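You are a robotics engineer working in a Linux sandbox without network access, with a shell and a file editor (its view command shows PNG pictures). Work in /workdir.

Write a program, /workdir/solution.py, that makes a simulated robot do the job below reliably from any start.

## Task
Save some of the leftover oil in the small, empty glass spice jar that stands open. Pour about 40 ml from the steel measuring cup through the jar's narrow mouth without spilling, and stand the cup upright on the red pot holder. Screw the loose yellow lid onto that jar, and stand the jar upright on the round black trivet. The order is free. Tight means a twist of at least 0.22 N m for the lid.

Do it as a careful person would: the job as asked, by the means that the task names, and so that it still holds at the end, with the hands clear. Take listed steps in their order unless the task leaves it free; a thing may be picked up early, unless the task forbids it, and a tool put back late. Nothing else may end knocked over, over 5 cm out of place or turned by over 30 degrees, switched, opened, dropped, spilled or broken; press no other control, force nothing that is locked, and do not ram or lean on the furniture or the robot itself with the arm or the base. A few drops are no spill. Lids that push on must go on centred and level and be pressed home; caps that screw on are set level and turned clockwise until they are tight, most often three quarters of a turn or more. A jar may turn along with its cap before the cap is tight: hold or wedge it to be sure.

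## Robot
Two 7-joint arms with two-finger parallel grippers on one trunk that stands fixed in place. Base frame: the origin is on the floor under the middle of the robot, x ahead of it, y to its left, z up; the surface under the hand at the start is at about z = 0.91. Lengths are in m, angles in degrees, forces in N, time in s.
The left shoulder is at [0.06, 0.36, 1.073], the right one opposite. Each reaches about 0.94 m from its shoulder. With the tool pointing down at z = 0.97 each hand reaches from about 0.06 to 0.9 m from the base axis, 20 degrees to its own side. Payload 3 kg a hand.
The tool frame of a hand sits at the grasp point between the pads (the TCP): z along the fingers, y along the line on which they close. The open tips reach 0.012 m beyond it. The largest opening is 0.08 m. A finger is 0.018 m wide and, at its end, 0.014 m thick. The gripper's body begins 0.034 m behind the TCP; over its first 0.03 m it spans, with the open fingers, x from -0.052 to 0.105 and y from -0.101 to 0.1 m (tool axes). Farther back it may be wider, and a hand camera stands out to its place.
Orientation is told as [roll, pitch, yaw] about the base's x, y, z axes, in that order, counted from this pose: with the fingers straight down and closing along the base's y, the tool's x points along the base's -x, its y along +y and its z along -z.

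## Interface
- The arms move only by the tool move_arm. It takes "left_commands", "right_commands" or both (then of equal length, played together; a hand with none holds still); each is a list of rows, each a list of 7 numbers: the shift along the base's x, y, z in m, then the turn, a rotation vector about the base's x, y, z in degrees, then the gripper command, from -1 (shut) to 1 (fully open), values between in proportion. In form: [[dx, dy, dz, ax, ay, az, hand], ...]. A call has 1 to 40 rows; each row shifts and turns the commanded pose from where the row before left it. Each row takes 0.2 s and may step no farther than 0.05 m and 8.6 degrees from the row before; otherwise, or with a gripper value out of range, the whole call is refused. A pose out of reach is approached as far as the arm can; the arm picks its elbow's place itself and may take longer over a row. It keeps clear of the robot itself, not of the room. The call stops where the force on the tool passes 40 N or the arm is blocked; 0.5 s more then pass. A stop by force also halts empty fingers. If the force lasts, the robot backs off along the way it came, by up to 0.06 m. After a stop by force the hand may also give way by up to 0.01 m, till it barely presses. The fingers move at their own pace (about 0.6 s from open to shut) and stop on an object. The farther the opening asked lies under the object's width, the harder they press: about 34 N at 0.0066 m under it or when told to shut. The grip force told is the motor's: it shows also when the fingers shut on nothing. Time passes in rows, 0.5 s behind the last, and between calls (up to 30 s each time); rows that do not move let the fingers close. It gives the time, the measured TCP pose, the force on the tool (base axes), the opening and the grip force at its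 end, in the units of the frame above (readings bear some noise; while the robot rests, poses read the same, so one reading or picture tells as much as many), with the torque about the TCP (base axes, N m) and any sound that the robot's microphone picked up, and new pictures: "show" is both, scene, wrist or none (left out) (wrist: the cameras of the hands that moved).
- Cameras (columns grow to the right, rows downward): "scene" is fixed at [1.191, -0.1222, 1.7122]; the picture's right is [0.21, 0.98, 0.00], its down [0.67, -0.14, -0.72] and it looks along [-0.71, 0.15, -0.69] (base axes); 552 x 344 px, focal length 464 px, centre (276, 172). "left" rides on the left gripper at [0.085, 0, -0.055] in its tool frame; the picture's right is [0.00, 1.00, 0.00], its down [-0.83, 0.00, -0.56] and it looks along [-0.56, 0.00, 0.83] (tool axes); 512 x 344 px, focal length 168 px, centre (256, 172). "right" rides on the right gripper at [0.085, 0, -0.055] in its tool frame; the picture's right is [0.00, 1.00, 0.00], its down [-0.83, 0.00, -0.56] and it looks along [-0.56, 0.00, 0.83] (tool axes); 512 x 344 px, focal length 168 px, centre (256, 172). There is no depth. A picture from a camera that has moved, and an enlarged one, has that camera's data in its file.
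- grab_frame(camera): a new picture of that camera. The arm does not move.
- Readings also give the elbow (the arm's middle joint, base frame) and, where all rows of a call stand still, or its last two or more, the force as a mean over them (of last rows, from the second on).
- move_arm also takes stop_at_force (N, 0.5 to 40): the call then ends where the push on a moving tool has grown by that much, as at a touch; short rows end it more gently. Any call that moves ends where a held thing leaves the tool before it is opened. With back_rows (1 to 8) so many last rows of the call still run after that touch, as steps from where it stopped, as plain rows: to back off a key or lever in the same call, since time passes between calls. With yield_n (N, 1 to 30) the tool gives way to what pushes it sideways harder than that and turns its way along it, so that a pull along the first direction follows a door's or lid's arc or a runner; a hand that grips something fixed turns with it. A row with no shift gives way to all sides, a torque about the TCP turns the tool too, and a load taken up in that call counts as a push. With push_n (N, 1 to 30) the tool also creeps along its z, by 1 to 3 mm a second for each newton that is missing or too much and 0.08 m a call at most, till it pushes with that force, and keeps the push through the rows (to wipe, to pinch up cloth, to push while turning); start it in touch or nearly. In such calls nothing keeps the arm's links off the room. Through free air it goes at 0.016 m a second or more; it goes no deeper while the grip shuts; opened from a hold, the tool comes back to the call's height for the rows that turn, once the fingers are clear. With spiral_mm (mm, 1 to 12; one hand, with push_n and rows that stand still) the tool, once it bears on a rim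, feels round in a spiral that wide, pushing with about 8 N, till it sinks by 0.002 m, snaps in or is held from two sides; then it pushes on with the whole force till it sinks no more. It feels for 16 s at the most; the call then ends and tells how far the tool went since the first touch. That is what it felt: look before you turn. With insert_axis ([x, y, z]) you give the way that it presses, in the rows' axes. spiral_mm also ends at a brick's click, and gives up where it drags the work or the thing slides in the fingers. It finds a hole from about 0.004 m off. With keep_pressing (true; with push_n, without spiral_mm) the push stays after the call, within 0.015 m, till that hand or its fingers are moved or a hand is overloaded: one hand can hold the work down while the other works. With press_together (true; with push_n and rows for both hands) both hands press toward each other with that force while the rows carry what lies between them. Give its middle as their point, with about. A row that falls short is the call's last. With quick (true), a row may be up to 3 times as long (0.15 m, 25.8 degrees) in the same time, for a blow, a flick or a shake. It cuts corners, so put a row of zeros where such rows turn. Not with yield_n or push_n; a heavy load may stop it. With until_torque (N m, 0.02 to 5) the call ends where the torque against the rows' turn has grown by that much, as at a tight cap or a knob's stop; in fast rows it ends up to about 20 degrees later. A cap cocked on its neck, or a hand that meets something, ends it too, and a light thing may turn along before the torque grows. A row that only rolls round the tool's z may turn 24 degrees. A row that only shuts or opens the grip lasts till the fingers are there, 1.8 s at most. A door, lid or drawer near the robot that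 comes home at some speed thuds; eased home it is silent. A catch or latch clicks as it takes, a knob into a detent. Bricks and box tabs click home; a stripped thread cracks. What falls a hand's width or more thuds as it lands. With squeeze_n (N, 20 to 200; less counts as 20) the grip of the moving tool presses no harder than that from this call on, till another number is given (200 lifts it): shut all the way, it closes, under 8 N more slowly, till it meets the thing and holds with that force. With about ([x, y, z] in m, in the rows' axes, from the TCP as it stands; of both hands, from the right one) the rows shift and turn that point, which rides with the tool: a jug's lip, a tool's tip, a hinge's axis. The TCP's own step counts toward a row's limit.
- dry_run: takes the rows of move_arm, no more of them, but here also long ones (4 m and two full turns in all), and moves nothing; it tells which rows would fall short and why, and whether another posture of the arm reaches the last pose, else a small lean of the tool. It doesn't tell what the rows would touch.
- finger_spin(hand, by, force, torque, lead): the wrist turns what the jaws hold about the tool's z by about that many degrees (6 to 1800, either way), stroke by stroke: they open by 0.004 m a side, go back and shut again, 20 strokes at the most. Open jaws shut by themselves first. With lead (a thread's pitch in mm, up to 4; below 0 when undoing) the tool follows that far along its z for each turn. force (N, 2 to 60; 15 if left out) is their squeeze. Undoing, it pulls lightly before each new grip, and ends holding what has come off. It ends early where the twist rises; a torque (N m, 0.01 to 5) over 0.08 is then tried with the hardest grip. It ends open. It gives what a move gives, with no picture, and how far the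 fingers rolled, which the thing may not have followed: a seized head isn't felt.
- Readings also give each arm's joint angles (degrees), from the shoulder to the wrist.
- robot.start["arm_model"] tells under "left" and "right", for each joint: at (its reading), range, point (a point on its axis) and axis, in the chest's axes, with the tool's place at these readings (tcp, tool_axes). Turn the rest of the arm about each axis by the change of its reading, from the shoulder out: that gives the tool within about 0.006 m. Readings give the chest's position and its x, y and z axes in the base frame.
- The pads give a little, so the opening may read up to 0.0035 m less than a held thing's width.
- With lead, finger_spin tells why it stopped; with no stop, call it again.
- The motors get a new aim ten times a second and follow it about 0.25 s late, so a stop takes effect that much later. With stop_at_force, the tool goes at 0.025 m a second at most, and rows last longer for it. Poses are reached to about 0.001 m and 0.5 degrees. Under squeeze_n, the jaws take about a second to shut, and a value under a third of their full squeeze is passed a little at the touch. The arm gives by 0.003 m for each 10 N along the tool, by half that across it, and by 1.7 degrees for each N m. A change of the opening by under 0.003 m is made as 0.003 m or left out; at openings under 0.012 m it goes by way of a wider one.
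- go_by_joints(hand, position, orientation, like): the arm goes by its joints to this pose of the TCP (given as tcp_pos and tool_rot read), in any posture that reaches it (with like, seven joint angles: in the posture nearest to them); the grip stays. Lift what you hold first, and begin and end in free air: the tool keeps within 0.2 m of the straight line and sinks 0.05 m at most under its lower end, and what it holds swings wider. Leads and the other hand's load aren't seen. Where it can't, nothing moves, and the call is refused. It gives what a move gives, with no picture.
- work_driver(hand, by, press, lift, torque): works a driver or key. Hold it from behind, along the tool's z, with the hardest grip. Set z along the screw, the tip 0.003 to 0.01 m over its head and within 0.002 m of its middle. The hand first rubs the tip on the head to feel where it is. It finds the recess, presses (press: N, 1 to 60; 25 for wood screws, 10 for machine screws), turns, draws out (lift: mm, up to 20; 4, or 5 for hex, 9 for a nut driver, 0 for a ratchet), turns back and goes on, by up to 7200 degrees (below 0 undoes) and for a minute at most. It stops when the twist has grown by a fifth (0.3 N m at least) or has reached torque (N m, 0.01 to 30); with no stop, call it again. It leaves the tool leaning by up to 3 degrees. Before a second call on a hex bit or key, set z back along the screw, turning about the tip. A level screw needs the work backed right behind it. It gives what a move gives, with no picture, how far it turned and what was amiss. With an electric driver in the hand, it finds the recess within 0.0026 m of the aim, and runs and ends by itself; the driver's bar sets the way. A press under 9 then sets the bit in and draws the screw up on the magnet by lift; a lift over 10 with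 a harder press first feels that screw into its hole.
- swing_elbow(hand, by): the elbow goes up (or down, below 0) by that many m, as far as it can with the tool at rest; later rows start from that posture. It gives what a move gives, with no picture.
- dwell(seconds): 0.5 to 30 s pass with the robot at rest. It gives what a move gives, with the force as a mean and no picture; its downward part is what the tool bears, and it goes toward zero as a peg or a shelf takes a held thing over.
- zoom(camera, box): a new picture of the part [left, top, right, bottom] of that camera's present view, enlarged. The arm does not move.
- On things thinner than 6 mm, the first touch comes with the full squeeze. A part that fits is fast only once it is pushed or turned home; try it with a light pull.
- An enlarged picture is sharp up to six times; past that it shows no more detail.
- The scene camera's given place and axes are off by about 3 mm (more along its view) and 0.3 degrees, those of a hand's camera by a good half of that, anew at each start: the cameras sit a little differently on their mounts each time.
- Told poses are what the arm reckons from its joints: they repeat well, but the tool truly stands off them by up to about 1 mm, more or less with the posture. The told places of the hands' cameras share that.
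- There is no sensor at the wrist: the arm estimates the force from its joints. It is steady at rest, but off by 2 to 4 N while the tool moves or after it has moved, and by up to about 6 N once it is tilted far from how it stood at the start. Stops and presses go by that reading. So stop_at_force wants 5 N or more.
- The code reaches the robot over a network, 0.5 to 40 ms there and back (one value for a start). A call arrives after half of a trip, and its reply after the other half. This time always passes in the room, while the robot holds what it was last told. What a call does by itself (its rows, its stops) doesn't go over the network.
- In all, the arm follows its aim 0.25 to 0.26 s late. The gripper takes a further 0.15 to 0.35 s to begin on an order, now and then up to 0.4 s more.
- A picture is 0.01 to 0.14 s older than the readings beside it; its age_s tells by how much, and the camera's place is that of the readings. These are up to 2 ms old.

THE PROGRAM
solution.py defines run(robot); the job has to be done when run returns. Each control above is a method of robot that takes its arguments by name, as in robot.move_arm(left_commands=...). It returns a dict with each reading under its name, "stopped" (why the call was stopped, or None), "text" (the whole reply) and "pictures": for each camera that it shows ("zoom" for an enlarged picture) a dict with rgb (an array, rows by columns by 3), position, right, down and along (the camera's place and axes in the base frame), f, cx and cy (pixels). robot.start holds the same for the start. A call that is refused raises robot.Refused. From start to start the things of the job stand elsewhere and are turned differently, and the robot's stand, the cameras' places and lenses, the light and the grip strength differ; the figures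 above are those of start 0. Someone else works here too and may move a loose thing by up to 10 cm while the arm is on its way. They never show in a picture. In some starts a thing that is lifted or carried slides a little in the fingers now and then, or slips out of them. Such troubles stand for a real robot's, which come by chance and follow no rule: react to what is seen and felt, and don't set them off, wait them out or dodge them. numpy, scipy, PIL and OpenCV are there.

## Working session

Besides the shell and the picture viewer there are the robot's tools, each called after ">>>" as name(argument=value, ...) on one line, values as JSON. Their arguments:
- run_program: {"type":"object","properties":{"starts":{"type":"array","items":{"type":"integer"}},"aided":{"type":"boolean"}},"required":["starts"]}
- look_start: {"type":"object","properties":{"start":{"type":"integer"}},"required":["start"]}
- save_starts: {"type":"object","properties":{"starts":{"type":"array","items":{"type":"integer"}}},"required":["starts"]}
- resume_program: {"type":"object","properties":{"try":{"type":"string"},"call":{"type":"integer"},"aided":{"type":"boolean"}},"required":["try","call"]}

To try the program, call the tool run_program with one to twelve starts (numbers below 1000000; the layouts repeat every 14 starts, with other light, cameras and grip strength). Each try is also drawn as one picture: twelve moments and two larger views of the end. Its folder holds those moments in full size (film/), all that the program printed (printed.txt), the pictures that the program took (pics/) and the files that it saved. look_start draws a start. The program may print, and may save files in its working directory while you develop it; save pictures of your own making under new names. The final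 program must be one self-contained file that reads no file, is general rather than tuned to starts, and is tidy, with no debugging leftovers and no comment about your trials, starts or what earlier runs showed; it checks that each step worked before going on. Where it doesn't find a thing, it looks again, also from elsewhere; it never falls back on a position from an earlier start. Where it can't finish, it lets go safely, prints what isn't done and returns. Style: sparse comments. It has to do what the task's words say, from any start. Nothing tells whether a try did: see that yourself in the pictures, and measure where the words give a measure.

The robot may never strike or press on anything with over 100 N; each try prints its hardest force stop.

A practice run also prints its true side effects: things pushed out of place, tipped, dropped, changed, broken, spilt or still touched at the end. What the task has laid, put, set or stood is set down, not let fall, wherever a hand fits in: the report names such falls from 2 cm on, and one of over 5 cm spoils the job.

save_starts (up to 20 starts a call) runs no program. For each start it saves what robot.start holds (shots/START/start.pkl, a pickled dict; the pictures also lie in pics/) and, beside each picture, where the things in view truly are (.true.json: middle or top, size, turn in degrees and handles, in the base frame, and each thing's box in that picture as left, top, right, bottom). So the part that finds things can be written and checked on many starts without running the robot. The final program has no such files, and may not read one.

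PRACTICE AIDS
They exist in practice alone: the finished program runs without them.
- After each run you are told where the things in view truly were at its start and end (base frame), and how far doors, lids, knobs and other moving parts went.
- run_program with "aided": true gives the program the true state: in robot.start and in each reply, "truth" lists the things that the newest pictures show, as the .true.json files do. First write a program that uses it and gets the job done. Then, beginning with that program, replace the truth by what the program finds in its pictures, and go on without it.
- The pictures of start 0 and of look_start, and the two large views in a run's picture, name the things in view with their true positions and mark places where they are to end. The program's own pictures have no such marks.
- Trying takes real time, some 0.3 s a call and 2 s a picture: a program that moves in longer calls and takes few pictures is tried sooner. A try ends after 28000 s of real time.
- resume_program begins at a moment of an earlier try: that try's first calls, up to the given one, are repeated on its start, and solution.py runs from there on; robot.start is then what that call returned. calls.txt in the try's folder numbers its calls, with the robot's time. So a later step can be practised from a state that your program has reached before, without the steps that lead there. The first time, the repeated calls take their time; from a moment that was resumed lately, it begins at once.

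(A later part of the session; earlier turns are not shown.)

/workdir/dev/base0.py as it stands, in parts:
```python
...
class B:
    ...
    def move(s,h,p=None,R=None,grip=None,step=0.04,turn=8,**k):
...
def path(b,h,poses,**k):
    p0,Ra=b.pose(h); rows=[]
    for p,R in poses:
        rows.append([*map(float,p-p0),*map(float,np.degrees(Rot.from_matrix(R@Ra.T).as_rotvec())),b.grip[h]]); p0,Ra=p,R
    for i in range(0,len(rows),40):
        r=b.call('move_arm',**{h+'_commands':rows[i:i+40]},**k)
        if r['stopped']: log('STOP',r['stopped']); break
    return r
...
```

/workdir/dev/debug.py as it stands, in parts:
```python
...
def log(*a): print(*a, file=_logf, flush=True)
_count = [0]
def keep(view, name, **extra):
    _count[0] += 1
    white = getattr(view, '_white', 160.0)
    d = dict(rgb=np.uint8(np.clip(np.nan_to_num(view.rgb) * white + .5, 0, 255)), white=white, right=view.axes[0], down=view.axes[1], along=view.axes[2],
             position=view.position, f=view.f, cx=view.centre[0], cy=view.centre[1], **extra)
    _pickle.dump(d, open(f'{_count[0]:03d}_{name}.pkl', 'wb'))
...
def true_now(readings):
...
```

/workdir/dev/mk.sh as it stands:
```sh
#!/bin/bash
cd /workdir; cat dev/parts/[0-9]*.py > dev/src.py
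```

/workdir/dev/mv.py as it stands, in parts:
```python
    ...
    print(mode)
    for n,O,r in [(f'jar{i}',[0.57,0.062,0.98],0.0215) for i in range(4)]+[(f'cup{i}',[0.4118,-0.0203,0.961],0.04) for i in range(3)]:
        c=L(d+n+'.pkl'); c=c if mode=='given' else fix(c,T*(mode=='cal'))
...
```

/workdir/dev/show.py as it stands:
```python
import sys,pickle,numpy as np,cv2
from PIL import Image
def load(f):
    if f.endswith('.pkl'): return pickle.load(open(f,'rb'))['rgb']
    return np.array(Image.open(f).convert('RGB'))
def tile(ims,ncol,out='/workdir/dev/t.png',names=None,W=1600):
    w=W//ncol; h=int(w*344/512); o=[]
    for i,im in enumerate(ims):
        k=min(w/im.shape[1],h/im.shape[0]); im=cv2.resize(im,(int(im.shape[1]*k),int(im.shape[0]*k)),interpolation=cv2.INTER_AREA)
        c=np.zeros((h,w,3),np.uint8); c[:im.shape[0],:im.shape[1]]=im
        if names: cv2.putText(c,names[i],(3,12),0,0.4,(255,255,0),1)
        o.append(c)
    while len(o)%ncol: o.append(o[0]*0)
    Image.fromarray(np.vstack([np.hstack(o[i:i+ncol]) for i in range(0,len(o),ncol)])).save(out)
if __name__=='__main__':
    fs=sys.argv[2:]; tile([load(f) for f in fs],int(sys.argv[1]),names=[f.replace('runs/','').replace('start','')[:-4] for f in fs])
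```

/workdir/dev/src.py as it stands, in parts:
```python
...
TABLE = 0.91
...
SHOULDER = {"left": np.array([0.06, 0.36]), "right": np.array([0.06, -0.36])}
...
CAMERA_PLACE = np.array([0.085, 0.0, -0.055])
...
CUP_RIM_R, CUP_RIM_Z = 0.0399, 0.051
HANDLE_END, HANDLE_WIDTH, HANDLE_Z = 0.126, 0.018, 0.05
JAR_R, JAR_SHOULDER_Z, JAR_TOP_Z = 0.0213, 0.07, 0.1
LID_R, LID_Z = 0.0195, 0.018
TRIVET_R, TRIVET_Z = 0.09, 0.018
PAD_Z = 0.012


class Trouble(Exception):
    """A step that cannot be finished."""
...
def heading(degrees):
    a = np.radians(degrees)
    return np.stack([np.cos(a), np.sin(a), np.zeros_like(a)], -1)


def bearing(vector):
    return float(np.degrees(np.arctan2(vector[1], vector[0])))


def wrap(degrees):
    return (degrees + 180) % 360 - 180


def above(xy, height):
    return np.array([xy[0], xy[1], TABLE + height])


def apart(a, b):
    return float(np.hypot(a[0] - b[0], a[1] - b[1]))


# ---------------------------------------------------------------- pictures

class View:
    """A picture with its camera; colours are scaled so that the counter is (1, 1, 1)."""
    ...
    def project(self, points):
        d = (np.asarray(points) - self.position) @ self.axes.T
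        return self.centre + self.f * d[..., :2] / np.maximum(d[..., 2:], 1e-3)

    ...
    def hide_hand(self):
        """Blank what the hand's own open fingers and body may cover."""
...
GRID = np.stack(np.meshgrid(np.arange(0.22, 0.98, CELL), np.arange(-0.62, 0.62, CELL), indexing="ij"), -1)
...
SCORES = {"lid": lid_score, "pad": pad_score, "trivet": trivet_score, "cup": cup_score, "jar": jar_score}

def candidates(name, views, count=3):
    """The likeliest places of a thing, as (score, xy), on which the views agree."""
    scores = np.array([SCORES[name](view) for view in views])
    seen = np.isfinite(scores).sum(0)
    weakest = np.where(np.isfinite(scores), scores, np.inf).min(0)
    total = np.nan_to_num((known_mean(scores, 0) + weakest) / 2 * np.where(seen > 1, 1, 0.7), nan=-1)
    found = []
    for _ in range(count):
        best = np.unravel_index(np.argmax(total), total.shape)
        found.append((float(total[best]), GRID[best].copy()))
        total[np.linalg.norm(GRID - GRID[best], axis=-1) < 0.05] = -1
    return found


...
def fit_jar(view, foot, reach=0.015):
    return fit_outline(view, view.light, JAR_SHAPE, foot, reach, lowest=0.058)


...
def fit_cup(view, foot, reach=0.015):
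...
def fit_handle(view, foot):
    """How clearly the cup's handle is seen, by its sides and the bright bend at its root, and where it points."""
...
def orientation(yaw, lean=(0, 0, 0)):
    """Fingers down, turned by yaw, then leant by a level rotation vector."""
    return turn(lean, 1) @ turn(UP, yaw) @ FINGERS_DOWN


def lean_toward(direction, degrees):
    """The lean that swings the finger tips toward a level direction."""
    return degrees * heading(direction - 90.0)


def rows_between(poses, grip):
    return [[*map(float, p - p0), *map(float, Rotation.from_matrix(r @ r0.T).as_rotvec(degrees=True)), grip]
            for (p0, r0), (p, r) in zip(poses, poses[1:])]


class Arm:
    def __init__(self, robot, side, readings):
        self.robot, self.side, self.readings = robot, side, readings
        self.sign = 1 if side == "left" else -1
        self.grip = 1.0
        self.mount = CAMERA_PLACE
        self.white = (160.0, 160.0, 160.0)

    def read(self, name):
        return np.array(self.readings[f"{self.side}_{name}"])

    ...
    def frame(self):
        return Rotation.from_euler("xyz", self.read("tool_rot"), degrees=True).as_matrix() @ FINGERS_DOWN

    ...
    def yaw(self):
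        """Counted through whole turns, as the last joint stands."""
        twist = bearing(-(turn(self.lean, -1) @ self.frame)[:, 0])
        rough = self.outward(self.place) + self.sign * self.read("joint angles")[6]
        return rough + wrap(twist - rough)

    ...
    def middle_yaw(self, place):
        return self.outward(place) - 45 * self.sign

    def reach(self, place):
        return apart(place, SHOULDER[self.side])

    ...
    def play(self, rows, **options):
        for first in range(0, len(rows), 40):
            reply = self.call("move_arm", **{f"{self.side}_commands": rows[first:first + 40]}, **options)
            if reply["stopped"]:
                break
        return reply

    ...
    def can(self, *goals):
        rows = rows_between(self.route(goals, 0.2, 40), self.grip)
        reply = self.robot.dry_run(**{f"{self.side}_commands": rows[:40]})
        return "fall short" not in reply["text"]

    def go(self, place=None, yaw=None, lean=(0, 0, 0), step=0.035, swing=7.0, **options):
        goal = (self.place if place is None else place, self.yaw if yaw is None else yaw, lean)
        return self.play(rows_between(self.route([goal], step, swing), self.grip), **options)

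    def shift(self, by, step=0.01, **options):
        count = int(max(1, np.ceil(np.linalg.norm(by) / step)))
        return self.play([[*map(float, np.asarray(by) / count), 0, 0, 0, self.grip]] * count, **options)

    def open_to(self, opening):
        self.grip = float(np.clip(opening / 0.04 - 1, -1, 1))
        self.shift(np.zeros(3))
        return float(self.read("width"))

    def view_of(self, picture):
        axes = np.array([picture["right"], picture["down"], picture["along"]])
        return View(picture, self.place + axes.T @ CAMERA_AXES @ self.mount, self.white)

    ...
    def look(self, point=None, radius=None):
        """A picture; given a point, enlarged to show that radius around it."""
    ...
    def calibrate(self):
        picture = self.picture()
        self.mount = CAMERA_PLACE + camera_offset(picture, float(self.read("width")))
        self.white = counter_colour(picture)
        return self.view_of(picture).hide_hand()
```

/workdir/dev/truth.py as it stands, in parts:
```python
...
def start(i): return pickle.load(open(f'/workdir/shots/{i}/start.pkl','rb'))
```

```bash
cd /workdir; python3 - <<'EOF'
p='dev/parts/50_arm.py'; s=open(p).read()
s=s.replace('''    def shift(self, by''','''    def move(self, place=None, yaw=None, lean=(0, 0, 0), **options):
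        """A move through free air that has to arrive."""
        place, yaw = self.place if place is None else place, self.yaw if yaw is None else yaw
        for _ in range(3):
            if self.go(place, yaw, lean, **options)["stopped"]:
                break
            if np.linalg.norm(self.place - place) < 0.002:
                return
        if np.linalg.norm(self.place - place) > 0.006 or abs(self.yaw - yaw) > 3:
            raise Trouble(f"the {self.side} hand did not get where it should")

    def travel(self, place, yaw, lean=(0, 0, 0), **options):
        """Up, across and down, over everything on the counter."""
        if self.place[2] < TABLE + CLEAR_HEIGHT - 0.005:
            self.move(above(self.place, CLEAR_HEIGHT), lean=self.lean, **options)
        if place[2] < TABLE + CLEAR_HEIGHT:
            self.move(above(place, CLEAR_HEIGHT), yaw, lean, **options)
        self.move(place, yaw, lean, **options)

    def park(self):
        place = np.array([0.33, 0.52 * self.sign, 1.3])
        if np.linalg.norm(self.place - place) > 0.02:
            self.travel(place, self.easy_yaw(place))

    def hover(self, point, height, nadir=False):
        """Stand over a point with the fingers or, for nadir, with the camera."""
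        yaw = self.outward(point) - 160 * self.sign if nadir and self.reach(point) > 0.6 else self.easy_yaw(point)
        place = above(point, height) + nadir * CAMERA_PLACE[0] * heading(yaw)
        self.travel(place - max(0, self.reach(place) - 0.7) * heading(self.outward(place)), yaw)

    def lower(self, height, force=7):
        """Down to a height or to a touch; True if nothing was touched."""
        return not self.shift((TABLE + height - self.place[2]) * UP, step=0.005, stop_at_force=force)["stopped"]

    def shift(self, by''')
s=s.replace('''    def reach(self, place):''','''    def easy_yaw(self, place):
        return float(np.clip(self.yaw, self.middle_yaw(place) - 115, self.middle_yaw(place) + 115))

    def reach(self, place):''')
s=s.replace('''    def view_of(self, picture):''','''    def holds(self, width):
        return self.grip < 0 and abs(float(self.read("width")) - width) < 0.003

    def view_of(self, picture):''')
s=s.replace('''class Arm:''','''def hand_gap(place, yaw, point):
    """How far a point lies outside the plan of the hand's body."""
    x, y = (orientation(yaw).T @ (above(point, 0) - above(place, 0)))[:2]
    return float(np.hypot(max(0, -0.052 - x, x - 0.105), max(0, abs(y) - 0.101)))


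class Arm:''')
open(p,'w').write(s)
p='dev/parts/10_base.py'; s=open(p).read()
s=s.replace('''UP = np''','''CLEAR_HEIGHT = 0.17
UP = np''')
s=s.replace('''PAD_Z = 0.012
''','''PAD_R, PAD_Z = 0.125, 0.012

CUP_GRIP, CUP_GRIP_Z = 0.065, 0.049
NECK_GRIP_Z, NECK_WIDTH = 0.092, 0.0345
LID_GRIP_Z, LID_WIDTH = 0.0145, 0.0383
''')
open(p,'w').write(s)
EOF
cat > dev/parts/60_bench.py <<'EOF'
# ---------------------------------------------------------------- finding things

OVERLOOKS = [(0.45, 0.2, 0), (0.52, -0.02, 0), (0.5, 0.3, 40), (0.6, 0.12, -60)]


class Bench:
    """Both arms, and where the things were seen last."""

    def __init__(self, robot):
        readings = dict(robot.start)
        self.left, self.right = Arm(robot, "left", readings), Arm(robot, "right", readings)
        self.where = {}
        self.handle = 0.0

    def overlook(self, arm, x, y, yaw):
        arm.travel(np.array([x, y * arm.sign, 1.3]), yaw * arm.sign)

    def survey(self):
        for arm in (self.left, self.right):
            self.overlook(arm, *OVERLOOKS[0])
        views = [self.left.calibrate(), self.right.calibrate()]
        self.where = {name: above(candidates(name, views)[0][1], 0) for name in SCORES}

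    def guesses(self, arm, name):
        yield self.where[name]
        yield above(candidates(name, [arm.look().hide_hand()], near=self.where[name])[0][1], 0)
        for pair in (OVERLOOKS[:2], OVERLOOKS[2:]):
            views = []
            for spot in pair:
                self.overlook(arm, *spot)
                views.append(arm.look().hide_hand())
            yield from (above(xy, 0) for _, xy in candidates(name, views))

    def inspect(self, arm, name, guess):
        """A close look at where a thing should be; its foot, or None."""
        if name in ("pad", "trivet"):
            arm.hover(guess, 0.26)
            score, xy = candidates(name, [arm.look().hide_hand()], near=guess)[0]
            return above(xy, 0) if score > 0.3 else None
        fit, height, radius = {"jar": (fit_jar, 0.08, 0.05), "lid": (fit_lid, LID_Z, 0.05),
                               "cup": (fit_cup, CUP_RIM_Z, 0.14)}[name]
        for _ in range(2):
            arm.hover(guess, 0.24 if name == "cup" else 0.2, nadir=name != "cup")
            view = arm.look(above(guess, height), radius)
            quality, foot = fit(view, guess, 0.04)
            if quality > 0.45 and apart(foot, guess) < 0.015:
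                break
            guess = foot
        if quality < (0.65 if name == "cup" else 0.45):
            return None
        if name == "cup":
            self.handle = fit_handle(view, foot)[1]
        return foot

    def find(self, arm, name):
        (self.right if arm is self.left else self.left).park()
        for guess in self.guesses(arm, name):
            foot = self.inspect(arm, name, guess)
            if foot is not None:
                self.where[name] = foot
                return foot
        raise Trouble(f"the {name} was not found")
EOF
python3 - <<'EOF'
p='/workdir/dev/parts/30_survey.py'; s=open(p).read()
s=s.replace('def candidates(name, views, count=3):','def candidates(name, views, near=None):').replace('range(count)','range(3)')
s=s.replace('''    found = []
''','''    total[(GRID[..., 0] < 0.3) | (GRID[..., 0] > 0.92) | (abs(GRID[..., 1]) > 0.5)] = -1
    if near is not None:
        total[np.linalg.norm(GRID - near[:2], axis=-1) > 0.13] = -1
    found = []
''')
open(p,'w').write(s)
EOF
cat > dev/parts/70_job.py <<'EOF'
# ---------------------------------------------------------------- the job

class Job(Bench):
    def __init__(self, robot):
        super().__init__(robot)
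        self.lying = {"cup", "lid"}
        self.poured = False

    def cup_grip(self):
        return self.where["cup"] + CUP_GRIP * heading(self.handle)

    def low_things(self):
        """Discs of (middle, radius, height) for what is in the jar's way."""
        discs = [(self.where["trivet"], TRIVET_R, TRIVET_Z), (self.where["pad"], PAD_R, PAD_Z)]
        if "lid" in self.lying:
            discs.append((self.where["lid"], LID_R, LID_Z))
        if "cup" in self.lying:
            discs += [(self.where["cup"] + along * heading(self.handle), radius, CUP_RIM_Z)
                      for along, radius in ((0, CUP_RIM_R), (0.06, 0.015), (0.085, 0.015), (0.11, 0.018))]
        return discs

    def suits_jar(self, spot, margin=0.0):
        """Whether all that is left to do can be done with the jar there."""
        reach = self.right.reach(spot) + margin
        pourable = reach < 0.69 or (reach < 0.84 and spot[0] - margin > 0.62)
        crowds_cup = hand_gap(self.cup_grip(), self.handle, spot) < JAR_R + 0.012 + margin
        crowds_lid = apart(spot, self.where["lid"]) < 0.086 + margin
        return (self.left.reach(spot) + margin < 0.745 and (pourable or self.poured)
                and not (crowds_cup and "cup" in self.lying) and not (crowds_lid and "lid" in self.lying))

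    def free_spot(self):
        """A good place for the jar, by a short and low way, and how high it has to be lifted for it."""
        middles, radii, heights = map(np.array, zip(*self.low_things()))
        choices = []
        for xy in np.mgrid[0.51:0.72:0.01, -0.15:0.26:0.01].reshape(2, -1).T:
            way = np.linspace(self.where["jar"], above(xy, 0), 40)
            gaps = np.linalg.norm(way[:, None] - middles, axis=-1) - radii - JAR_R
            if gaps[-1].min() > 0.03 and self.suits_jar(way[-1], 0.025):
                lift = 0.006 + heights[gaps.min(0) < 0.012].max(initial=0)
                choices.append((apart(way[0], xy) + 6 * lift, way[-1], lift))
        if not choices:
            raise Trouble("there is no room for the jar")
        return min(choices, key=lambda choice: choice[0])[1:]

    def take_jar(self):
        arm, foot = self.left, self.where["jar"]
        outward = arm.outward(foot)
        slant = np.clip((arm.reach(foot) - 0.72) * 220, 0, 40)
        yaw, lean = outward - 180 if slant else arm.easy_yaw(foot), lean_toward(outward, slant)
        back = -orientation(yaw, lean)[:, 2]
        arm.open_to(0.08)
        arm.travel(above(foot, NECK_GRIP_Z) + 0.09 * back, yaw, lean)
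        for distance in (0.04, 0.0):
            quality, foot = fit_jar(arm.look(above(foot, 0.085), 0.05), foot)
            if quality < 0.45 or arm.go(above(foot, NECK_GRIP_Z) + distance * back, yaw, lean, step=0.005,
                                        stop_at_force=7)["stopped"]:
                return False
        arm.open_to(0)
        return arm.holds(NECK_WIDTH)

    def make_room(self):
        """Move the jar, if it stands badly for the work."""
        arm = self.left
        for _ in range(5):
            if self.suits_jar(self.where["jar"]):
                return
            self.find(arm, "jar")
            spot, lift = self.free_spot()
            if self.take_jar():
                arm.shift(lift * UP, step=0.003)
                if not arm.go(above(spot, NECK_GRIP_Z + lift), lean=arm.lean, step=0.008, stop_at_force=10)["stopped"]:
                    arm.lower(NECK_GRIP_Z - 0.004, force=5)
                self.where["jar"] = above(arm.place, 0)
            arm.open_to(0.08)
            arm.shift(-0.05 * arm.frame[:, 2])
            self.find(arm, "jar")
        raise Trouble("the jar could not be moved to a good place")

    def take_cup(self):
        arm = self.right
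        for _ in range(5):
            self.find(arm, "cup")
            self.make_room()
            self.left.park()
            arm.open_to(0.05)
            if self.reach_for_cup():
                arm.open_to(0)
                if arm.holds(HANDLE_WIDTH):
                    self.lying.discard("cup")
                    return
                arm.open_to(0.05)
        raise Trouble("the cup could not be taken")

    def reach_for_cup(self):
        arm = self.right
        middle = arm.middle_yaw(self.cup_grip())
        yaw = middle + wrap(self.handle - middle)
        arm.travel(above(self.cup_grip(), CLEAR_HEIGHT), yaw)
        for height in (0.085, CUP_GRIP_Z):
            view = arm.look(above(self.cup_grip(), CUP_RIM_Z), 0.12)
            quality, foot = fit_cup(view, self.where["cup"], 0.03)
            if quality < 0.65:
                return False
            self.where["cup"], self.handle = foot, fit_handle(view, foot)[1]
            if abs(wrap(self.handle - yaw)) > 20 or not self.suits_jar(self.where["jar"]):
                return False
            yaw += wrap(self.handle - yaw)
            arm.move(above(self.cup_grip(), arm.place[2] - TABLE), yaw)
            if not arm.lower(height):
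                return False
        quality, foot = fit_cup(arm.look(), self.where["cup"], 0.01)
        return quality > 0.6 and apart(foot, self.where["cup"]) < 0.005
EOF
cat >> dev/debug.py <<'EOF'
import inspect as _inspect
_look = Arm.look
_ARM = {}
def _look_kept(self, point=None, radius=None):
    v = _look(self, point, radius); _ARM[self.side] = self
    name = _inspect.stack()[1].function
    keep(v, f'{self.side[0]}_{name}', point=point, place=self.place, frame=self.frame, mount=self.mount, yaw=self.yaw, truth=true_now(self.readings))
    log(f'[{_count[0]:03d}] t={self.readings["time"]:.0f} look {self.side} {name} at', self.place, f'yaw {self.yaw:.0f}', {k: t['centre'] + [t['yaw'], t['tilt']] for k, t in true_now(self.readings).items() if k in ('cup', 'jar', 'lid')})
    return v
Arm.look = _look_kept
def _logged(f):
    def g(*a, **k):
        r = f(*a, **k); log('     ', f.__name__, [x for x in a if isinstance(x, (str, float, int))], '->', r); return r
    return g
for _n in [n for n in globals() if n.startswith('fit_') and n != 'fit_outline'] + ['candidates']: globals()[_n] = _logged(globals()[_n])
_call = Arm.call
def _call_logged(self, control, **k):
    r = _call(self, control, **k)
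    extra = [l for l in r['text'].split('\n') if any(w in l.lower() for w in ('sound', 'heard', 'thud', 'click', 'crack', 'short', 'left the', 'slid'))]
    if r['stopped'] or extra: log('   !!', self.side, control, r['stopped'], extra, self.place, self.read('width'))
    return r
Arm.call = _call_logged
def _traced(cls, n):
    f = getattr(cls, n)
    def g(self, *a, **k):
        log('>>', n, [x for x in a if isinstance(x, (str, float, int))]); r = f(self, *a, **k); log('<<', n, r); return r
    setattr(cls, n, g)
for _n in ('find', 'free_spot', 'take_jar', 'make_room', 'take_cup', 'reach_for_cup'):
    if hasattr(Job, _n): _traced(Job, _n)
EOF
cat > dev/p_pour.py <<'EOF'
def run(robot):
    j=Job(robot); j.survey(); log(j.where); j.find(j.left,'jar'); j.take_cup()
    a=j.right; Lh=j.left; jar=j.where['jar']
    def shut(): a.look()
    shut(); a.shift(0.01*UP,step=0.003); a.look()
    al=a.outward(jar); yaw=al-30 if a.reach(jar)<0.69 else al+180; far=yaw+90
    lip=np.array([CUP_GRIP,-0.039,-0.001])
    def pp(phi):
        ln=lean_toward(far,phi); hh=min(0.065,0.005+0.014/np.tan(np.radians(max(phi,1))))
        return above(jar,0.1+hh)+0.003*heading(far)-orientation(yaw,ln)@lip,yaw,ln
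    a.travel(*pp(0),step=0.012,swing=3.5); a.look(); log(a.read('joint angles'),a.can(*[pp(p) for p in range(10,90,10)]))
    phi=[0]
    def tilt(to,st):
        P=[pp(x) for x in np.linspace(phi[0],to,int(np.ceil(abs(to-phi[0])/st))+1)]; phi[0]=to
        a.play(rows_between([(p,orientation(y,l)) for p,y,l in P],a.grip))
        log('tilt',to,np.linalg.norm(a.lean),(a.place-pp(to)[0])*1e3,a.read('joint angles')); v=a.look()
    def scene():
        sc=robot.start['pictures']['scene']; u=View(sc).project(above(jar,0.07)); u=np.clip(u,[46,29],[552-46,344-29])
        keep(View(robot.zoom(camera='scene',box=[u[0]-46,u[1]-29,u[0]+46,u[1]+29])['pictures']['zoom']),'scene')
    for to in(10,20,25,30,35,40): tilt(to,1.5)
    for to in range(43,74,3): tilt(to,0.1); scene()
    robot.dwell(seconds=5); a.look()
    for to in(68,60,50,40,30,0): tilt(to,1.5)
    a.travel(np.array([0.5,-0.27,1.08]),a.easy_yaw(np.array([0.5,-0.27,1.08])),step=0.012,swing=3.5)
    def nadir(): Lh.hover(jar,0.2,True); Lh.look(above(jar,0.06),0.045); Lh.move(Lh.place-[0,0,0.08]); Lh.look(above(jar,0.06),0.035)
    nadir()
    def side():
        for yw in(-150,-90,-30,30,90):
            y=Lh.outward(jar)+yw; p=above(jar,0.06)-0.05*heading(y)
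            Lh.travel(above(p,0.17),y); Lh.move(above(p,0.12)); Lh.look(above(jar,0.045),0.06)
    side()
EOF
bash dev/mk.sh; cat dev/src.py dev/debug.py dev/p_pour.py > solution.py; python3 -c "import ast;ast.parse(open('solution.py').read())"
```

```text
(no output)
```

>>> run_program(starts=[0,8,5], aided=true)

```text
start 0: the program ran to its end; ended at 192 s after 116 calls; force stops 0; side effects: spilled 5 ml or g; measuring cup is still touched; something was spilt; picture: runs/013_start0/film.png
truly, at the start (base frame, m): measuring cup middle [0.466, -0.008, 0.936], turned -79.0 degrees; paprika jar middle [0.683, 0.045, 0.96], turned 35.0 degrees; pot holder middle [0.484, -0.272, 0.916], turned -13.0 degrees; trivet top [0.718, 0.281, 0.928], turned 23.0 degrees; lid middle [0.52, 0.12, 0.919], turned 90.0 degrees; lid middle [0.54, -0.43, 1.004], turned 90.0 degrees; trivet middle [0.718, 0.281, 0.919], turned 23.0 degrees; oregano jar middle [0.54, -0.43, 0.96], turned 90.0 degrees
truly, at the end (base frame, m): measuring cup middle [0.522, -0.272, 1.056], turned 172.0 degrees; paprika jar middle [0.683, 0.045, 0.96], turned 35.0 degrees; pot holder middle [0.484, -0.272, 0.916], turned -13.0 degrees; trivet top [0.718, 0.281, 0.928], turned 23.0 degrees; lid middle [0.54, -0.43, 1.004], turned 90.0 degrees; oregano jar middle [0.54, -0.43, 0.96], turned 90.0 degrees; lid middle [0.52, 0.12, 0.919], turned 90.0 degrees; trivet middle [0.718, 0.281, 0.919], turned 23.0 degrees; stoneware crock middle [1.0, -0.1, 1.043], turned -19.0 degrees; slow cooker middle [1.0, -0.1, 0.998], turned -19.0 degrees; glass lid middle [0.765, -0.52, 0.949], turned 115.0 degrees
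truly, parts that move: heat dial turns from 0 (shut) to 180 (open) degrees: 0 at the start, 0 to 0 on the way, 0 at the end; kitchen timer's dial turns from 0 (shut) to 355 (open) degrees: 0 at the start, 0 to 0 on the way, 0 at the end

start 8: the program crashed; ended at 49 s after 41 calls; force stops 0; side effects: none; picture: runs/013_start8/film.png
truly, at the start (base frame, m): measuring cup middle [0.487, -0.132, 0.936], turned 3.0 degrees; paprika jar middle [0.564, 0.04, 0.96], turned -96.0 degrees; pot holder middle [0.58, -0.29, 0.916], turned 90.0 degrees; trivet top [0.623, 0.274, 0.928], turned 152.0 degrees; lid middle [0.54, -0.43, 1.004], turned 90.0 degrees; oregano jar middle [0.54, -0.43, 0.96], turned 90.0 degrees; lid middle [0.52, 0.12, 0.919], turned 90.0 degrees; trivet middle [0.623, 0.274, 0.919], turned 152.0 degrees
truly, at the end (base frame, m): measuring cup middle [0.487, -0.132, 0.936], turned 3.0 degrees; paprika jar middle [0.564, 0.04, 0.96], turned -96.0 degrees; pot holder middle [0.58, -0.29, 0.916], turned 90.0 degrees; trivet top [0.623, 0.274, 0.928], turned 152.0 degrees; oregano jar middle [0.54, -0.43, 0.96], turned 90.0 degrees; lid middle [0.52, 0.12, 0.919], turned 90.0 degrees; salt shaker middle [0.53, -0.57, 0.954], turned 90.0 degrees
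truly, parts that move: heat dial turns from 0 (shut) to 180 (open) degrees: 0 at the start, 0 to 0 on the way, 0 at the end
Traceback (most recent call last):
  File "solution.py", line 723, in run
    j=Job(robot); j.survey(); log(j.where); j.find(j.left,'jar'); j.take_cup()
                                                                  ~~~~~~~~~~^^
  File "solution.py", line 718, in g
    log('>>', n, [x for x in a if isinstance(x, (str, float, int))]); r = f(self, *a, **k); log('<<', n, r); return r
                                                                          ~^^^^^^^^^^^^^^^
  File "solution.py", line 645, in take_cup
    raise Trouble("the cup could not be taken")
<run_path>.Trouble: the cup could not be taken

start 5: the program ran to its end; ended at 211 s after 133 calls; force stops 0; side effects: spilled 8 ml or g; measuring cup is still touched; something was spilt; picture: runs/013_start5/film.png
truly, at the start (base frame, m): measuring cup middle [0.603, -0.022, 0.936], turned -140.0 degrees; paprika jar middle [0.794, 0.037, 0.96], turned -113.0 degrees; pot holder middle [0.63, -0.29, 0.916], turned 90.0 degrees; trivet top [0.729, 0.235, 0.928], turned -14.0 degrees; lid middle [0.59, -0.43, 1.004], turned 90.0 degrees
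truly, at the end (base frame, m): measuring cup middle [0.523, -0.272, 1.058], turned 172.0 degrees; paprika jar middle [0.71, 0.08, 0.96], turned -112.0 degrees; pot holder middle [0.63, -0.29, 0.916], turned 90.0 degrees; trivet top [0.729, 0.235, 0.928], turned -14.0 degrees; lid middle [0.57, 0.12, 0.919], turned 90.0 degrees; lid middle [0.59, -0.43, 1.004], turned 90.0 degrees; oregano jar middle [0.59, -0.43, 0.96], turned 90.0 degrees; trivet middle [0.729, 0.235, 0.919], turned -14.0 degrees; stoneware crock middle [1.05, -0.1, 1.043], turned -19.0 degrees; slow cooker middle [1.05, -0.1, 0.998], turned -19.0 degrees; pepper mill middle [0.53, -0.65, 1.0], turned 90.0 degrees; glass lid middle [0.815, -0.52, 0.949], turned 115.0 degrees
truly, parts that move: heat dial turns from 0 (shut) to 180 (open) degrees: 0 at the start, 0 to 0 on the way, 0 at the end; kitchen timer's dial turns from 0 (shut) to 355 (open) degrees: 0 at the start, 0 to 0 on the way, 0 at the end
```

```bash
cd /workdir; cut -c1-230 runs/013_start8/log.txt | head -50; echo; grep -E "^tilt|!!|True|False" runs/013_start0/log.txt | cut -c1-200; ls runs/013_start0 | tr '\n' ' '
```

```text
      candidates ['lid'] -> [(0.9503000974655151, array([0.5175, 0.1175])), (0.42638546228408813, array([ 0.45, -0.14])), (0.266089990735054, array([ 0.86  , -0.3875]))]
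      candidates ['pad'] -> [(0.9484358429908752, array([ 0.5875, -0.285 ])), (0.5571929812431335, array([ 0.625, -0.32 ])), (0.539535641670227, array([ 0.55, -0.32]))]
      candidates ['trivet'] -> [(0.9022879215578238, array([0.62, 0.27])), (0.2634420846705325, array([ 0.785 , -0.4775])), (0.20298039772931267, array([ 0.3   , -0.2125]))]
      candidates ['cup'] -> [(0.8601588817062945, array([ 0.445 , -0.1375])), (0.47462707089514233, array([0.345 , 0.2425])), (0.4307576068845933, array([ 0.345, -0.1  ]))]
      candidates ['jar'] -> [(0.9726129977653424, array([0.565, 0.04 ])), (0.6796529242396354, array([ 0.9175, -0.22  ])), (0.5017437199503183, array([ 0.5125, -0.39  ]))]
{'lid': array([0.5175, 0.1175, 0.91  ]), 'pad': array([ 0.5875, -0.285 ,  0.91  ]), 'trivet': array([0.62, 0.27, 0.91]), 'cup': array([ 0.445 , -0.1375,  0.91  ]), 'jar': array([0.565, 0.04 , 0.91 ])}
>> find ['jar']
[001] t=10 look left inspect at [0.6498 0.0401 1.1105] yaw -0 {'cup': [0.487, -0.132, 0.936, 3.0, 0], 'jar': [0.564, 0.04, 0.96, -96.0, 0], 'lid': [0.52, 0.12, 0.919, 90.0, 0]}
      fit_jar [0.04] -> (0.9994017706976996, array([0.563 , 0.0407, 0.91  ]))
<< find [0.563  0.0407 0.91  ]
>> take_cup []
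>> find ['cup']
[002] t=18 look right inspect at [ 0.4457 -0.1369  1.1494] yaw 0 {'cup': [0.487, -0.132, 0.936, 3.0, 0], 'jar': [0.564, 0.04, 0.96, -96.0, 0], 'lid': [0.52, 0.12, 0.919, 90.0, 0]}
      fit_cup [0.04] -> (0.9483269585503472, array([ 0.4458, -0.133 ,  0.91  ]))
      fit_handle [] -> (0.3695077363650004, 328.5)
<< find [ 0.4458 -0.133   0.91  ]
>> make_room []
<< make_room None
>> reach_for_cup []
[003] t=21 look right reach_for_cup at [ 0.5012 -0.1678  1.0804] yaw -32 {'cup': [0.487, -0.132, 0.936, 3.0, 0], 'jar': [0.564, 0.04, 0.96, -96.0, 0], 'lid': [0.52, 0.12, 0.919, 90.0, 0]}
      fit_cup [0.03] -> (0.9593015882703994, array([ 0.4453, -0.1338,  0.91  ]))
      fit_handle [] -> (0.783877305984497, 3.0)
<< reach_for_cup False
>> find ['cup']
[004] t=23 look right inspect at [ 0.4457 -0.1337  1.1496] yaw -32 {'cup': [0.487, -0.132, 0.936, 3.0, 0], 'jar': [0.564, 0.04, 0.96, -96.0, 0], 'lid': [0.52, 0.12, 0.919, 90.0, 0]}
      fit_cup [0.04] -> (0.912567138671875, array([ 0.4455, -0.1338,  0.91  ]))
      fit_handle [] -> (0.5161250909169515, 2.5)
<< find [ 0.4455 -0.1338  0.91  ]
>> make_room []
<< make_room None
>> reach_for_cup []
[005] t=25 look right reach_for_cup at [ 0.5109 -0.131   1.0796] yaw 3 {'cup': [0.487, -0.132, 0.936, 3.0, 0], 'jar': [0.564, 0.04, 0.96, -96.0, 0], 'lid': [0.52, 0.12, 0.919, 90.0, 0]}
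      fit_cup [0.03] -> (0.948165300157335, array([ 0.4455, -0.1333,  0.91  ]))
      fit_handle [] -> (0.6810733445485433, 3.0)
[006] t=30 look right reach_for_cup at [ 0.5098 -0.1293  0.9957] yaw 3 {'cup': [0.487, -0.132, 0.936, 3.0, 0], 'jar': [0.564, 0.04, 0.96, -96.0, 0], 'lid': [0.52, 0.12, 0.919, 90.0, 0]}
      fit_cup [0.03] -> (0.9388742214295922, array([ 0.445 , -0.1333,  0.91  ]))
      fit_handle [] -> (0.4364305345217387, 336.5)
<< reach_for_cup False
>> find ['cup']
[007] t=32 look right inspect at [ 0.4448 -0.1332  1.1493] yaw 3 {'cup': [0.487, -0.132, 0.936, 3.0, 0], 'jar': [0.564, 0.04, 0.96, -96.0, 0], 'lid': [0.52, 0.12, 0.919, 90.0, 0]}
      fit_cup [0.04] -> (0.9359662373860677, array([ 0.4458, -0.1328,  0.91  ]))
      fit_handle [] -> (0.3983611710866292, 328.5)
<< find [ 0.4458 -0.1328  0.91  ]
>> make_room []
<< make_room None
>> reach_for_cup []
[008] t=35 look right reach_for_cup at [ 0.5014 -0.167   1.0801] yaw -32 {'cup': [0.487, -0.132, 0.936, 3.0, 0], 'jar': [0.564, 0.04, 0.96, -96.0, 0], 'lid': [0.52, 0.12, 0.919, 90.0, 0]}
      fit_cup [0.03] -> (0.9600457085503472, array([ 0.4455, -0.1338,  0.91  ]))
      fit_handle [] -> (0.7798689428965251, 3.0)
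<< reach_for_cup False

<< reach_for_cup True
[  11.4   24.8   22.3   86.    -9.5   71.  -178.1] True
tilt 10 10.107835538333722 [ 0.9424 -0.3145  0.8125] [  15.7   24.    20.3   85.8  -19.2   72.2 -173. ]
tilt 20 19.900241069479453 [ 0.8094  0.0514 -0.2638] [  20.    24.9   18.1   87.1  -28.9   72.5 -166.7]
tilt 25 25.200185449988027 [0.175  0.0273 0.0011] [  22.4   25.4   17.    87.5  -33.9   73.5 -163.5]
tilt 30 29.800000000000004 [ 0.8889 -0.6251 -0.0827] [  24.4   25.9   16.1   87.7  -38.1   74.7 -161.4]
tilt 35 34.90112582343726 [ 0.345  -0.4962  0.7556] [  26.7   26.3   15.1   87.8  -42.7   76.2 -158.6]
tilt 40 39.800418959582345 [0.3359 0.1252 0.6128] [  29.    27.2   14.1   87.3  -46.9   78.5 -156.3]
tilt 43 42.800000000000004 [ 1.6518 -1.3764  0.5203] [  30.3   27.9   13.5   86.9  -49.3   80.  -155.3]
tilt 46 45.4 [ 1.9113 -2.745   0.4208] [  31.3   28.2   12.9   87.   -51.5   81.1 -154.3]
tilt 49 48.400697303759145 [ 2.7124 -3.9776  0.1524] [  32.6   29.    12.3   86.6  -53.8   82.7 -153.5]
tilt 52 51.000282667100535 [ 3.5528 -5.5707 -0.0548] [  33.6   29.4   11.8   86.6  -55.9   83.8 -152.4]
tilt 55 54.300250828609656 [ 4.5302 -6.5208 -0.1763] [  35.1   30.4   11.    85.9  -58.2   85.9 -151.3]
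tilt 58 56.900227552639464 [ 5.1423 -7.7242  0.0079] [  36.1   31.    10.4   85.8  -60.1   87.2 -150.5]
tilt 61 60.0008061265025 [ 6.3865 -9.477  -0.5857] [  37.3   31.8    9.7   85.6  -62.3   88.8 -149.8]
tilt 64 62.400182486879345 [ 7.2603 -9.7753 -0.0429] [  38.3   32.5    9.2   85.3  -64.1   90.  -149.1]
tilt 67 65.40063925506699 [ 7.9609 -7.815  -0.3516] [  39.7   33.7    8.5   84.4  -66.1   91.9 -148.6]
tilt 70 68.40124382781158 [ 8.7856 -6.6918  0.1984] [  41.    34.9    7.8   83.6  -68.1   93.8 -148.3]
tilt 73 70.70110015634816 [10.2317 -5.1014 -0.1837] [  42.1   36.1    7.2   82.6  -69.6   95.2 -148. ]
tilt 68 66.00097132848038 [ 9.5999 -5.4367  0.3581] [  40.1   34.5    8.4   83.3  -66.5   92.6 -148.9]
tilt 60 58.200865712416174 [ 9.6684 -5.1875  0.1421] [  36.8   32.3   10.1   84.1  -61.2   88.3 -150.8]
tilt 50 48.100704691970414 [10.1883 -5.0021  0.1197] [  32.3   29.9   12.3   85.2  -53.8   82.7 -154.1]
tilt 40 37.90044839211966 [10.1359 -5.4748  0.4128] [  27.5   28.    14.5   85.9  -45.5   77.9 -158.3]
tilt 30 28.004102806337325 [10.0889 -5.1251 -0.3827] [  23.    27.1   16.6   85.7  -36.8   74.9 -163.2]
tilt 0 2.2022704386658 [ 9.8141 -5.4633  0.1   ] [   9.2   26.4   23.9   84.    -8.6   71.8 -180.2]
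001_l_inspect.pkl 002_r_inspect.pkl 003_r_reach_for_cup.pkl 004_r_reach_for_cup.pkl 005_r_reach_for_cup.pkl 006_r_shut.pkl 007_r_run.pkl 008_r_run.pkl 009_r_tilt.pkl 010_r_tilt.pkl 011_r_tilt.pkl 012_r_tilt.pkl 013_r_tilt.pkl 014_r_tilt.pkl 015_r_tilt.pkl 016_scene.pkl 017_r_tilt.pkl 018_scene.pkl 019_r_tilt.pkl 020_scene.pkl 021_r_tilt.pkl 022_scene.pkl 023_r_tilt.pkl 024_scene.pkl 025_r_tilt.pkl 026_scene.pkl 027_r_tilt.pkl 028_scene.pkl 029_r_tilt.pkl 030_scene.pkl 031_r_tilt.pkl 032_scene.pkl 033_r_tilt.pkl 034_scene.pkl 035_r_tilt.pkl 036_scene.pkl 037_r_run.pkl 038_r_tilt.pkl 039_r_tilt.pkl 040_r_tilt.pkl 041_r_tilt.pkl 042_r_tilt.pkl 043_r_tilt.pkl 044_l_nadir.pkl 045_l_nadir.pkl 046_l_side.pkl 047_l_side.pkl 048_l_side.pkl 049_l_side.pkl 050_l_side.pkl calls.txt film film.png log.txt pics printed.txt solution.py 
```

```bash
cd /workdir; python3 dev/show.py 4 $(ls runs/013_start0/*_r_tilt.pkl | sed -n '4,19p')
```

```text
(no output)
```

View /workdir/dev/t.png

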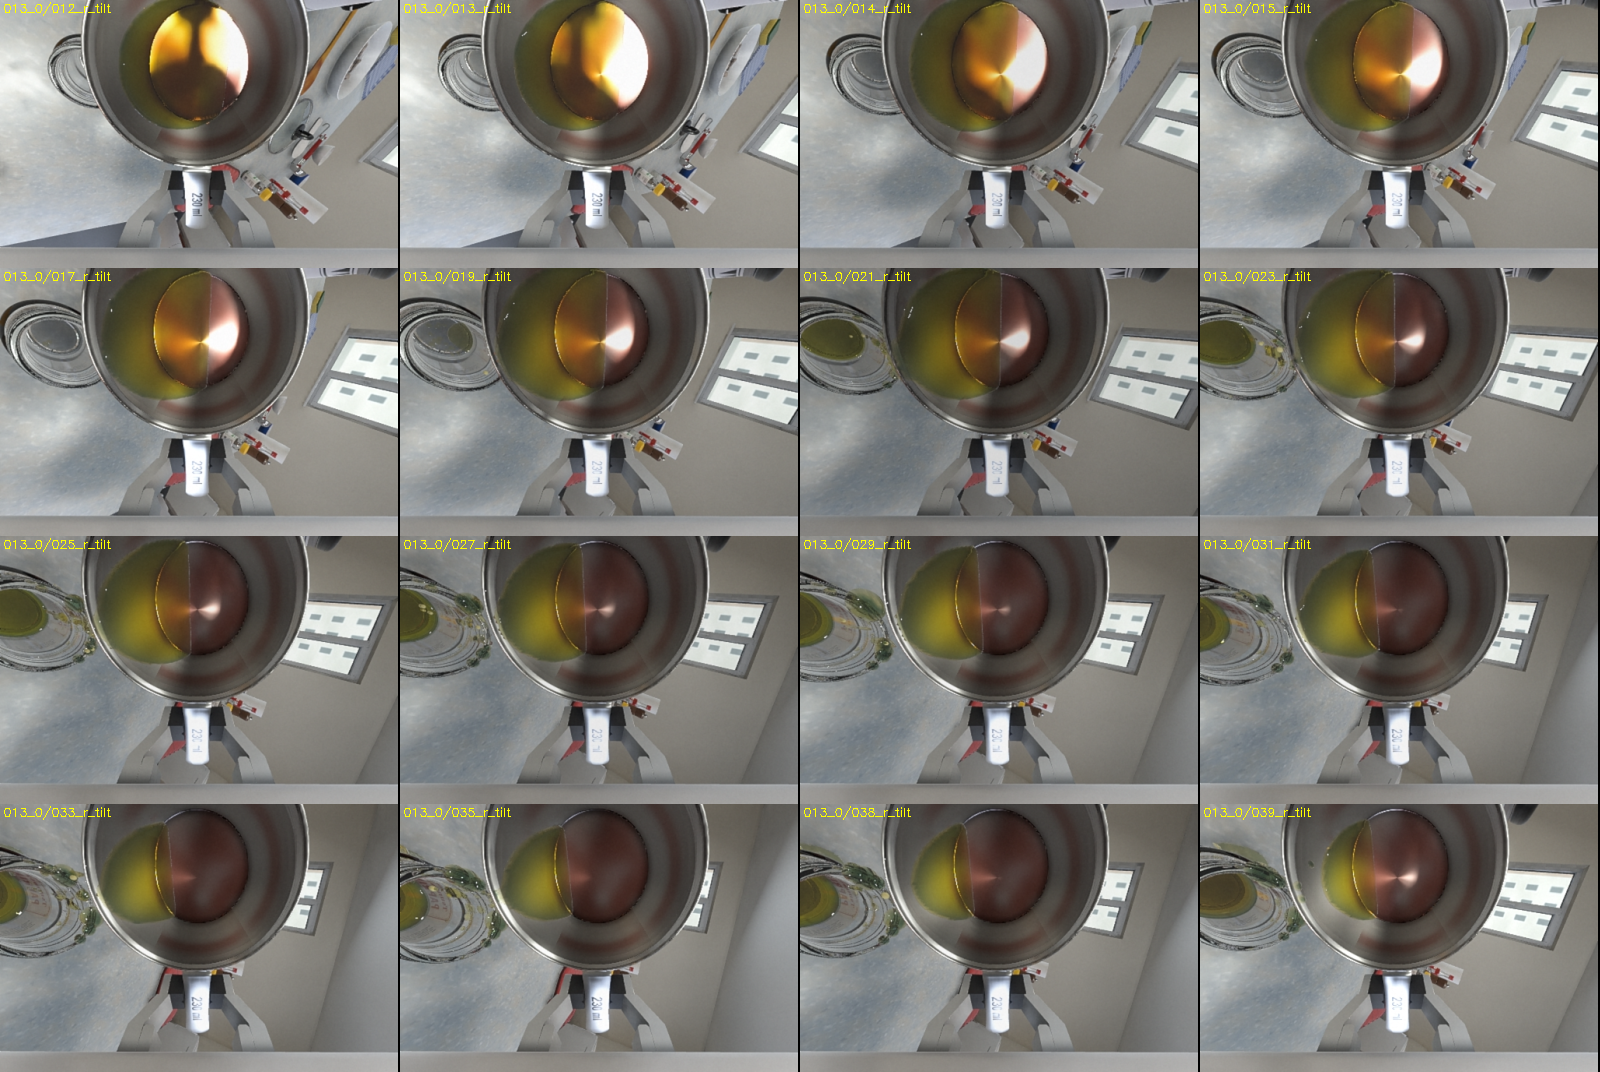

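```bash
cd /workdir; sed -n '44,50p' runs/013_start0/calls.txt | cut -c1-330; cat > dev/r.py <<'EOF'
import sys; sys.path.insert(0,'dev')
from src import *
np.set_printoptions(precision=3,suppress=True,linewidth=170)
jar=np.array([.683,.045,.91]); al=bearing(jar[:2]-SHOULDER['right']); yaw=al+180; far=yaw+90
lip=np.array([CUP_GRIP,-0.039,-0.001])
def pp(phi):
    ln=lean_toward(far,phi); hh=min(0.065,0.005+0.014/np.tan(np.radians(max(phi,1))))
    return above(jar,0.1+hh)+0.003*heading(far)-orientation(yaw,ln)@lip,orientation(yaw,ln)
tot=np.zeros(6)
for a in range(40,73,3):
    R=np.array(rows_between([pp(x) for x in np.linspace(a,a+3,31)],1))[:,:6]
    Q=np.c_[R[:,:3].round(4),R[:,3:].round(1)]; tot+=(Q-R).sum(0); print(a+3,R[0,:3]*1e3,R[0,3:],'drift if rounded',tot[:3]*1e3,tot[3:])
EOF
python3 dev/r.py
```

```text
44 75.9 s move_arm
45 75.9 s grab_frame
46 75.9 s zoom
47 82.5 s move_arm
48 82.5 s grab_frame
49 82.5 s zoom
50 89.0 s move_arm
43 [-0.023  0.036 -0.006] [-0.084 -0.055 -0.   ] drift if rounded [ 0.716 -1.101  0.107] [-0.485 -1.365  0.   ]
46 [-0.025  0.038 -0.002] [-0.084 -0.055  0.   ] drift if rounded [ 1.476 -2.27   0.108] [-0.97 -2.73  0.  ]
49 [-0.026  0.04   0.001] [-0.084 -0.055  0.   ] drift if rounded [ 2.277 -3.502  0.04 ] [-1.454 -4.095  0.   ]
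52 [-0.027  0.042  0.003] [-0.084 -0.055  0.   ] drift if rounded [ 3.117 -4.795 -0.068] [-1.939 -5.46  -0.   ]
55 [-0.029  0.044  0.004] [-0.084 -0.055 -0.   ] drift if rounded [ 3.995 -6.145 -0.189] [-2.424 -6.824  0.   ]
58 [-0.03   0.046  0.004] [-0.084 -0.055  0.   ] drift if rounded [ 4.907 -7.549 -0.305] [-2.909 -8.189 -0.   ]
61 [-0.031  0.048  0.004] [-0.084 -0.055 -0.   ] drift if rounded [ 5.852 -9.001 -0.398] [-3.393 -9.554 -0.   ]
64 [-0.032  0.049  0.003] [-0.084 -0.055  0.   ] drift if rounded [ 6.826 -9.1   -0.456] [ -3.878 -10.919  -0.   ]
67 [-0.033  0.051  0.001] [-0.084 -0.055 -0.   ] drift if rounded [ 7.826 -7.639 -0.464] [ -4.363 -12.284   0.   ]
70 [-0.034  0.052 -0.001] [-0.084 -0.055  0.   ] drift if rounded [ 8.851 -6.216 -0.414] [ -4.848 -13.649   0.   ]
73 [-0.035  0.053 -0.003] [-0.084 -0.055 -0.   ] drift if rounded [ 9.898 -4.825 -0.297] [ -5.332 -15.014  -0.   ]
```

```bash
cd /workdir; python3 dev/show.py 2 runs/013_start8/00[2456]*.pkl
```

```text
(no output)
```

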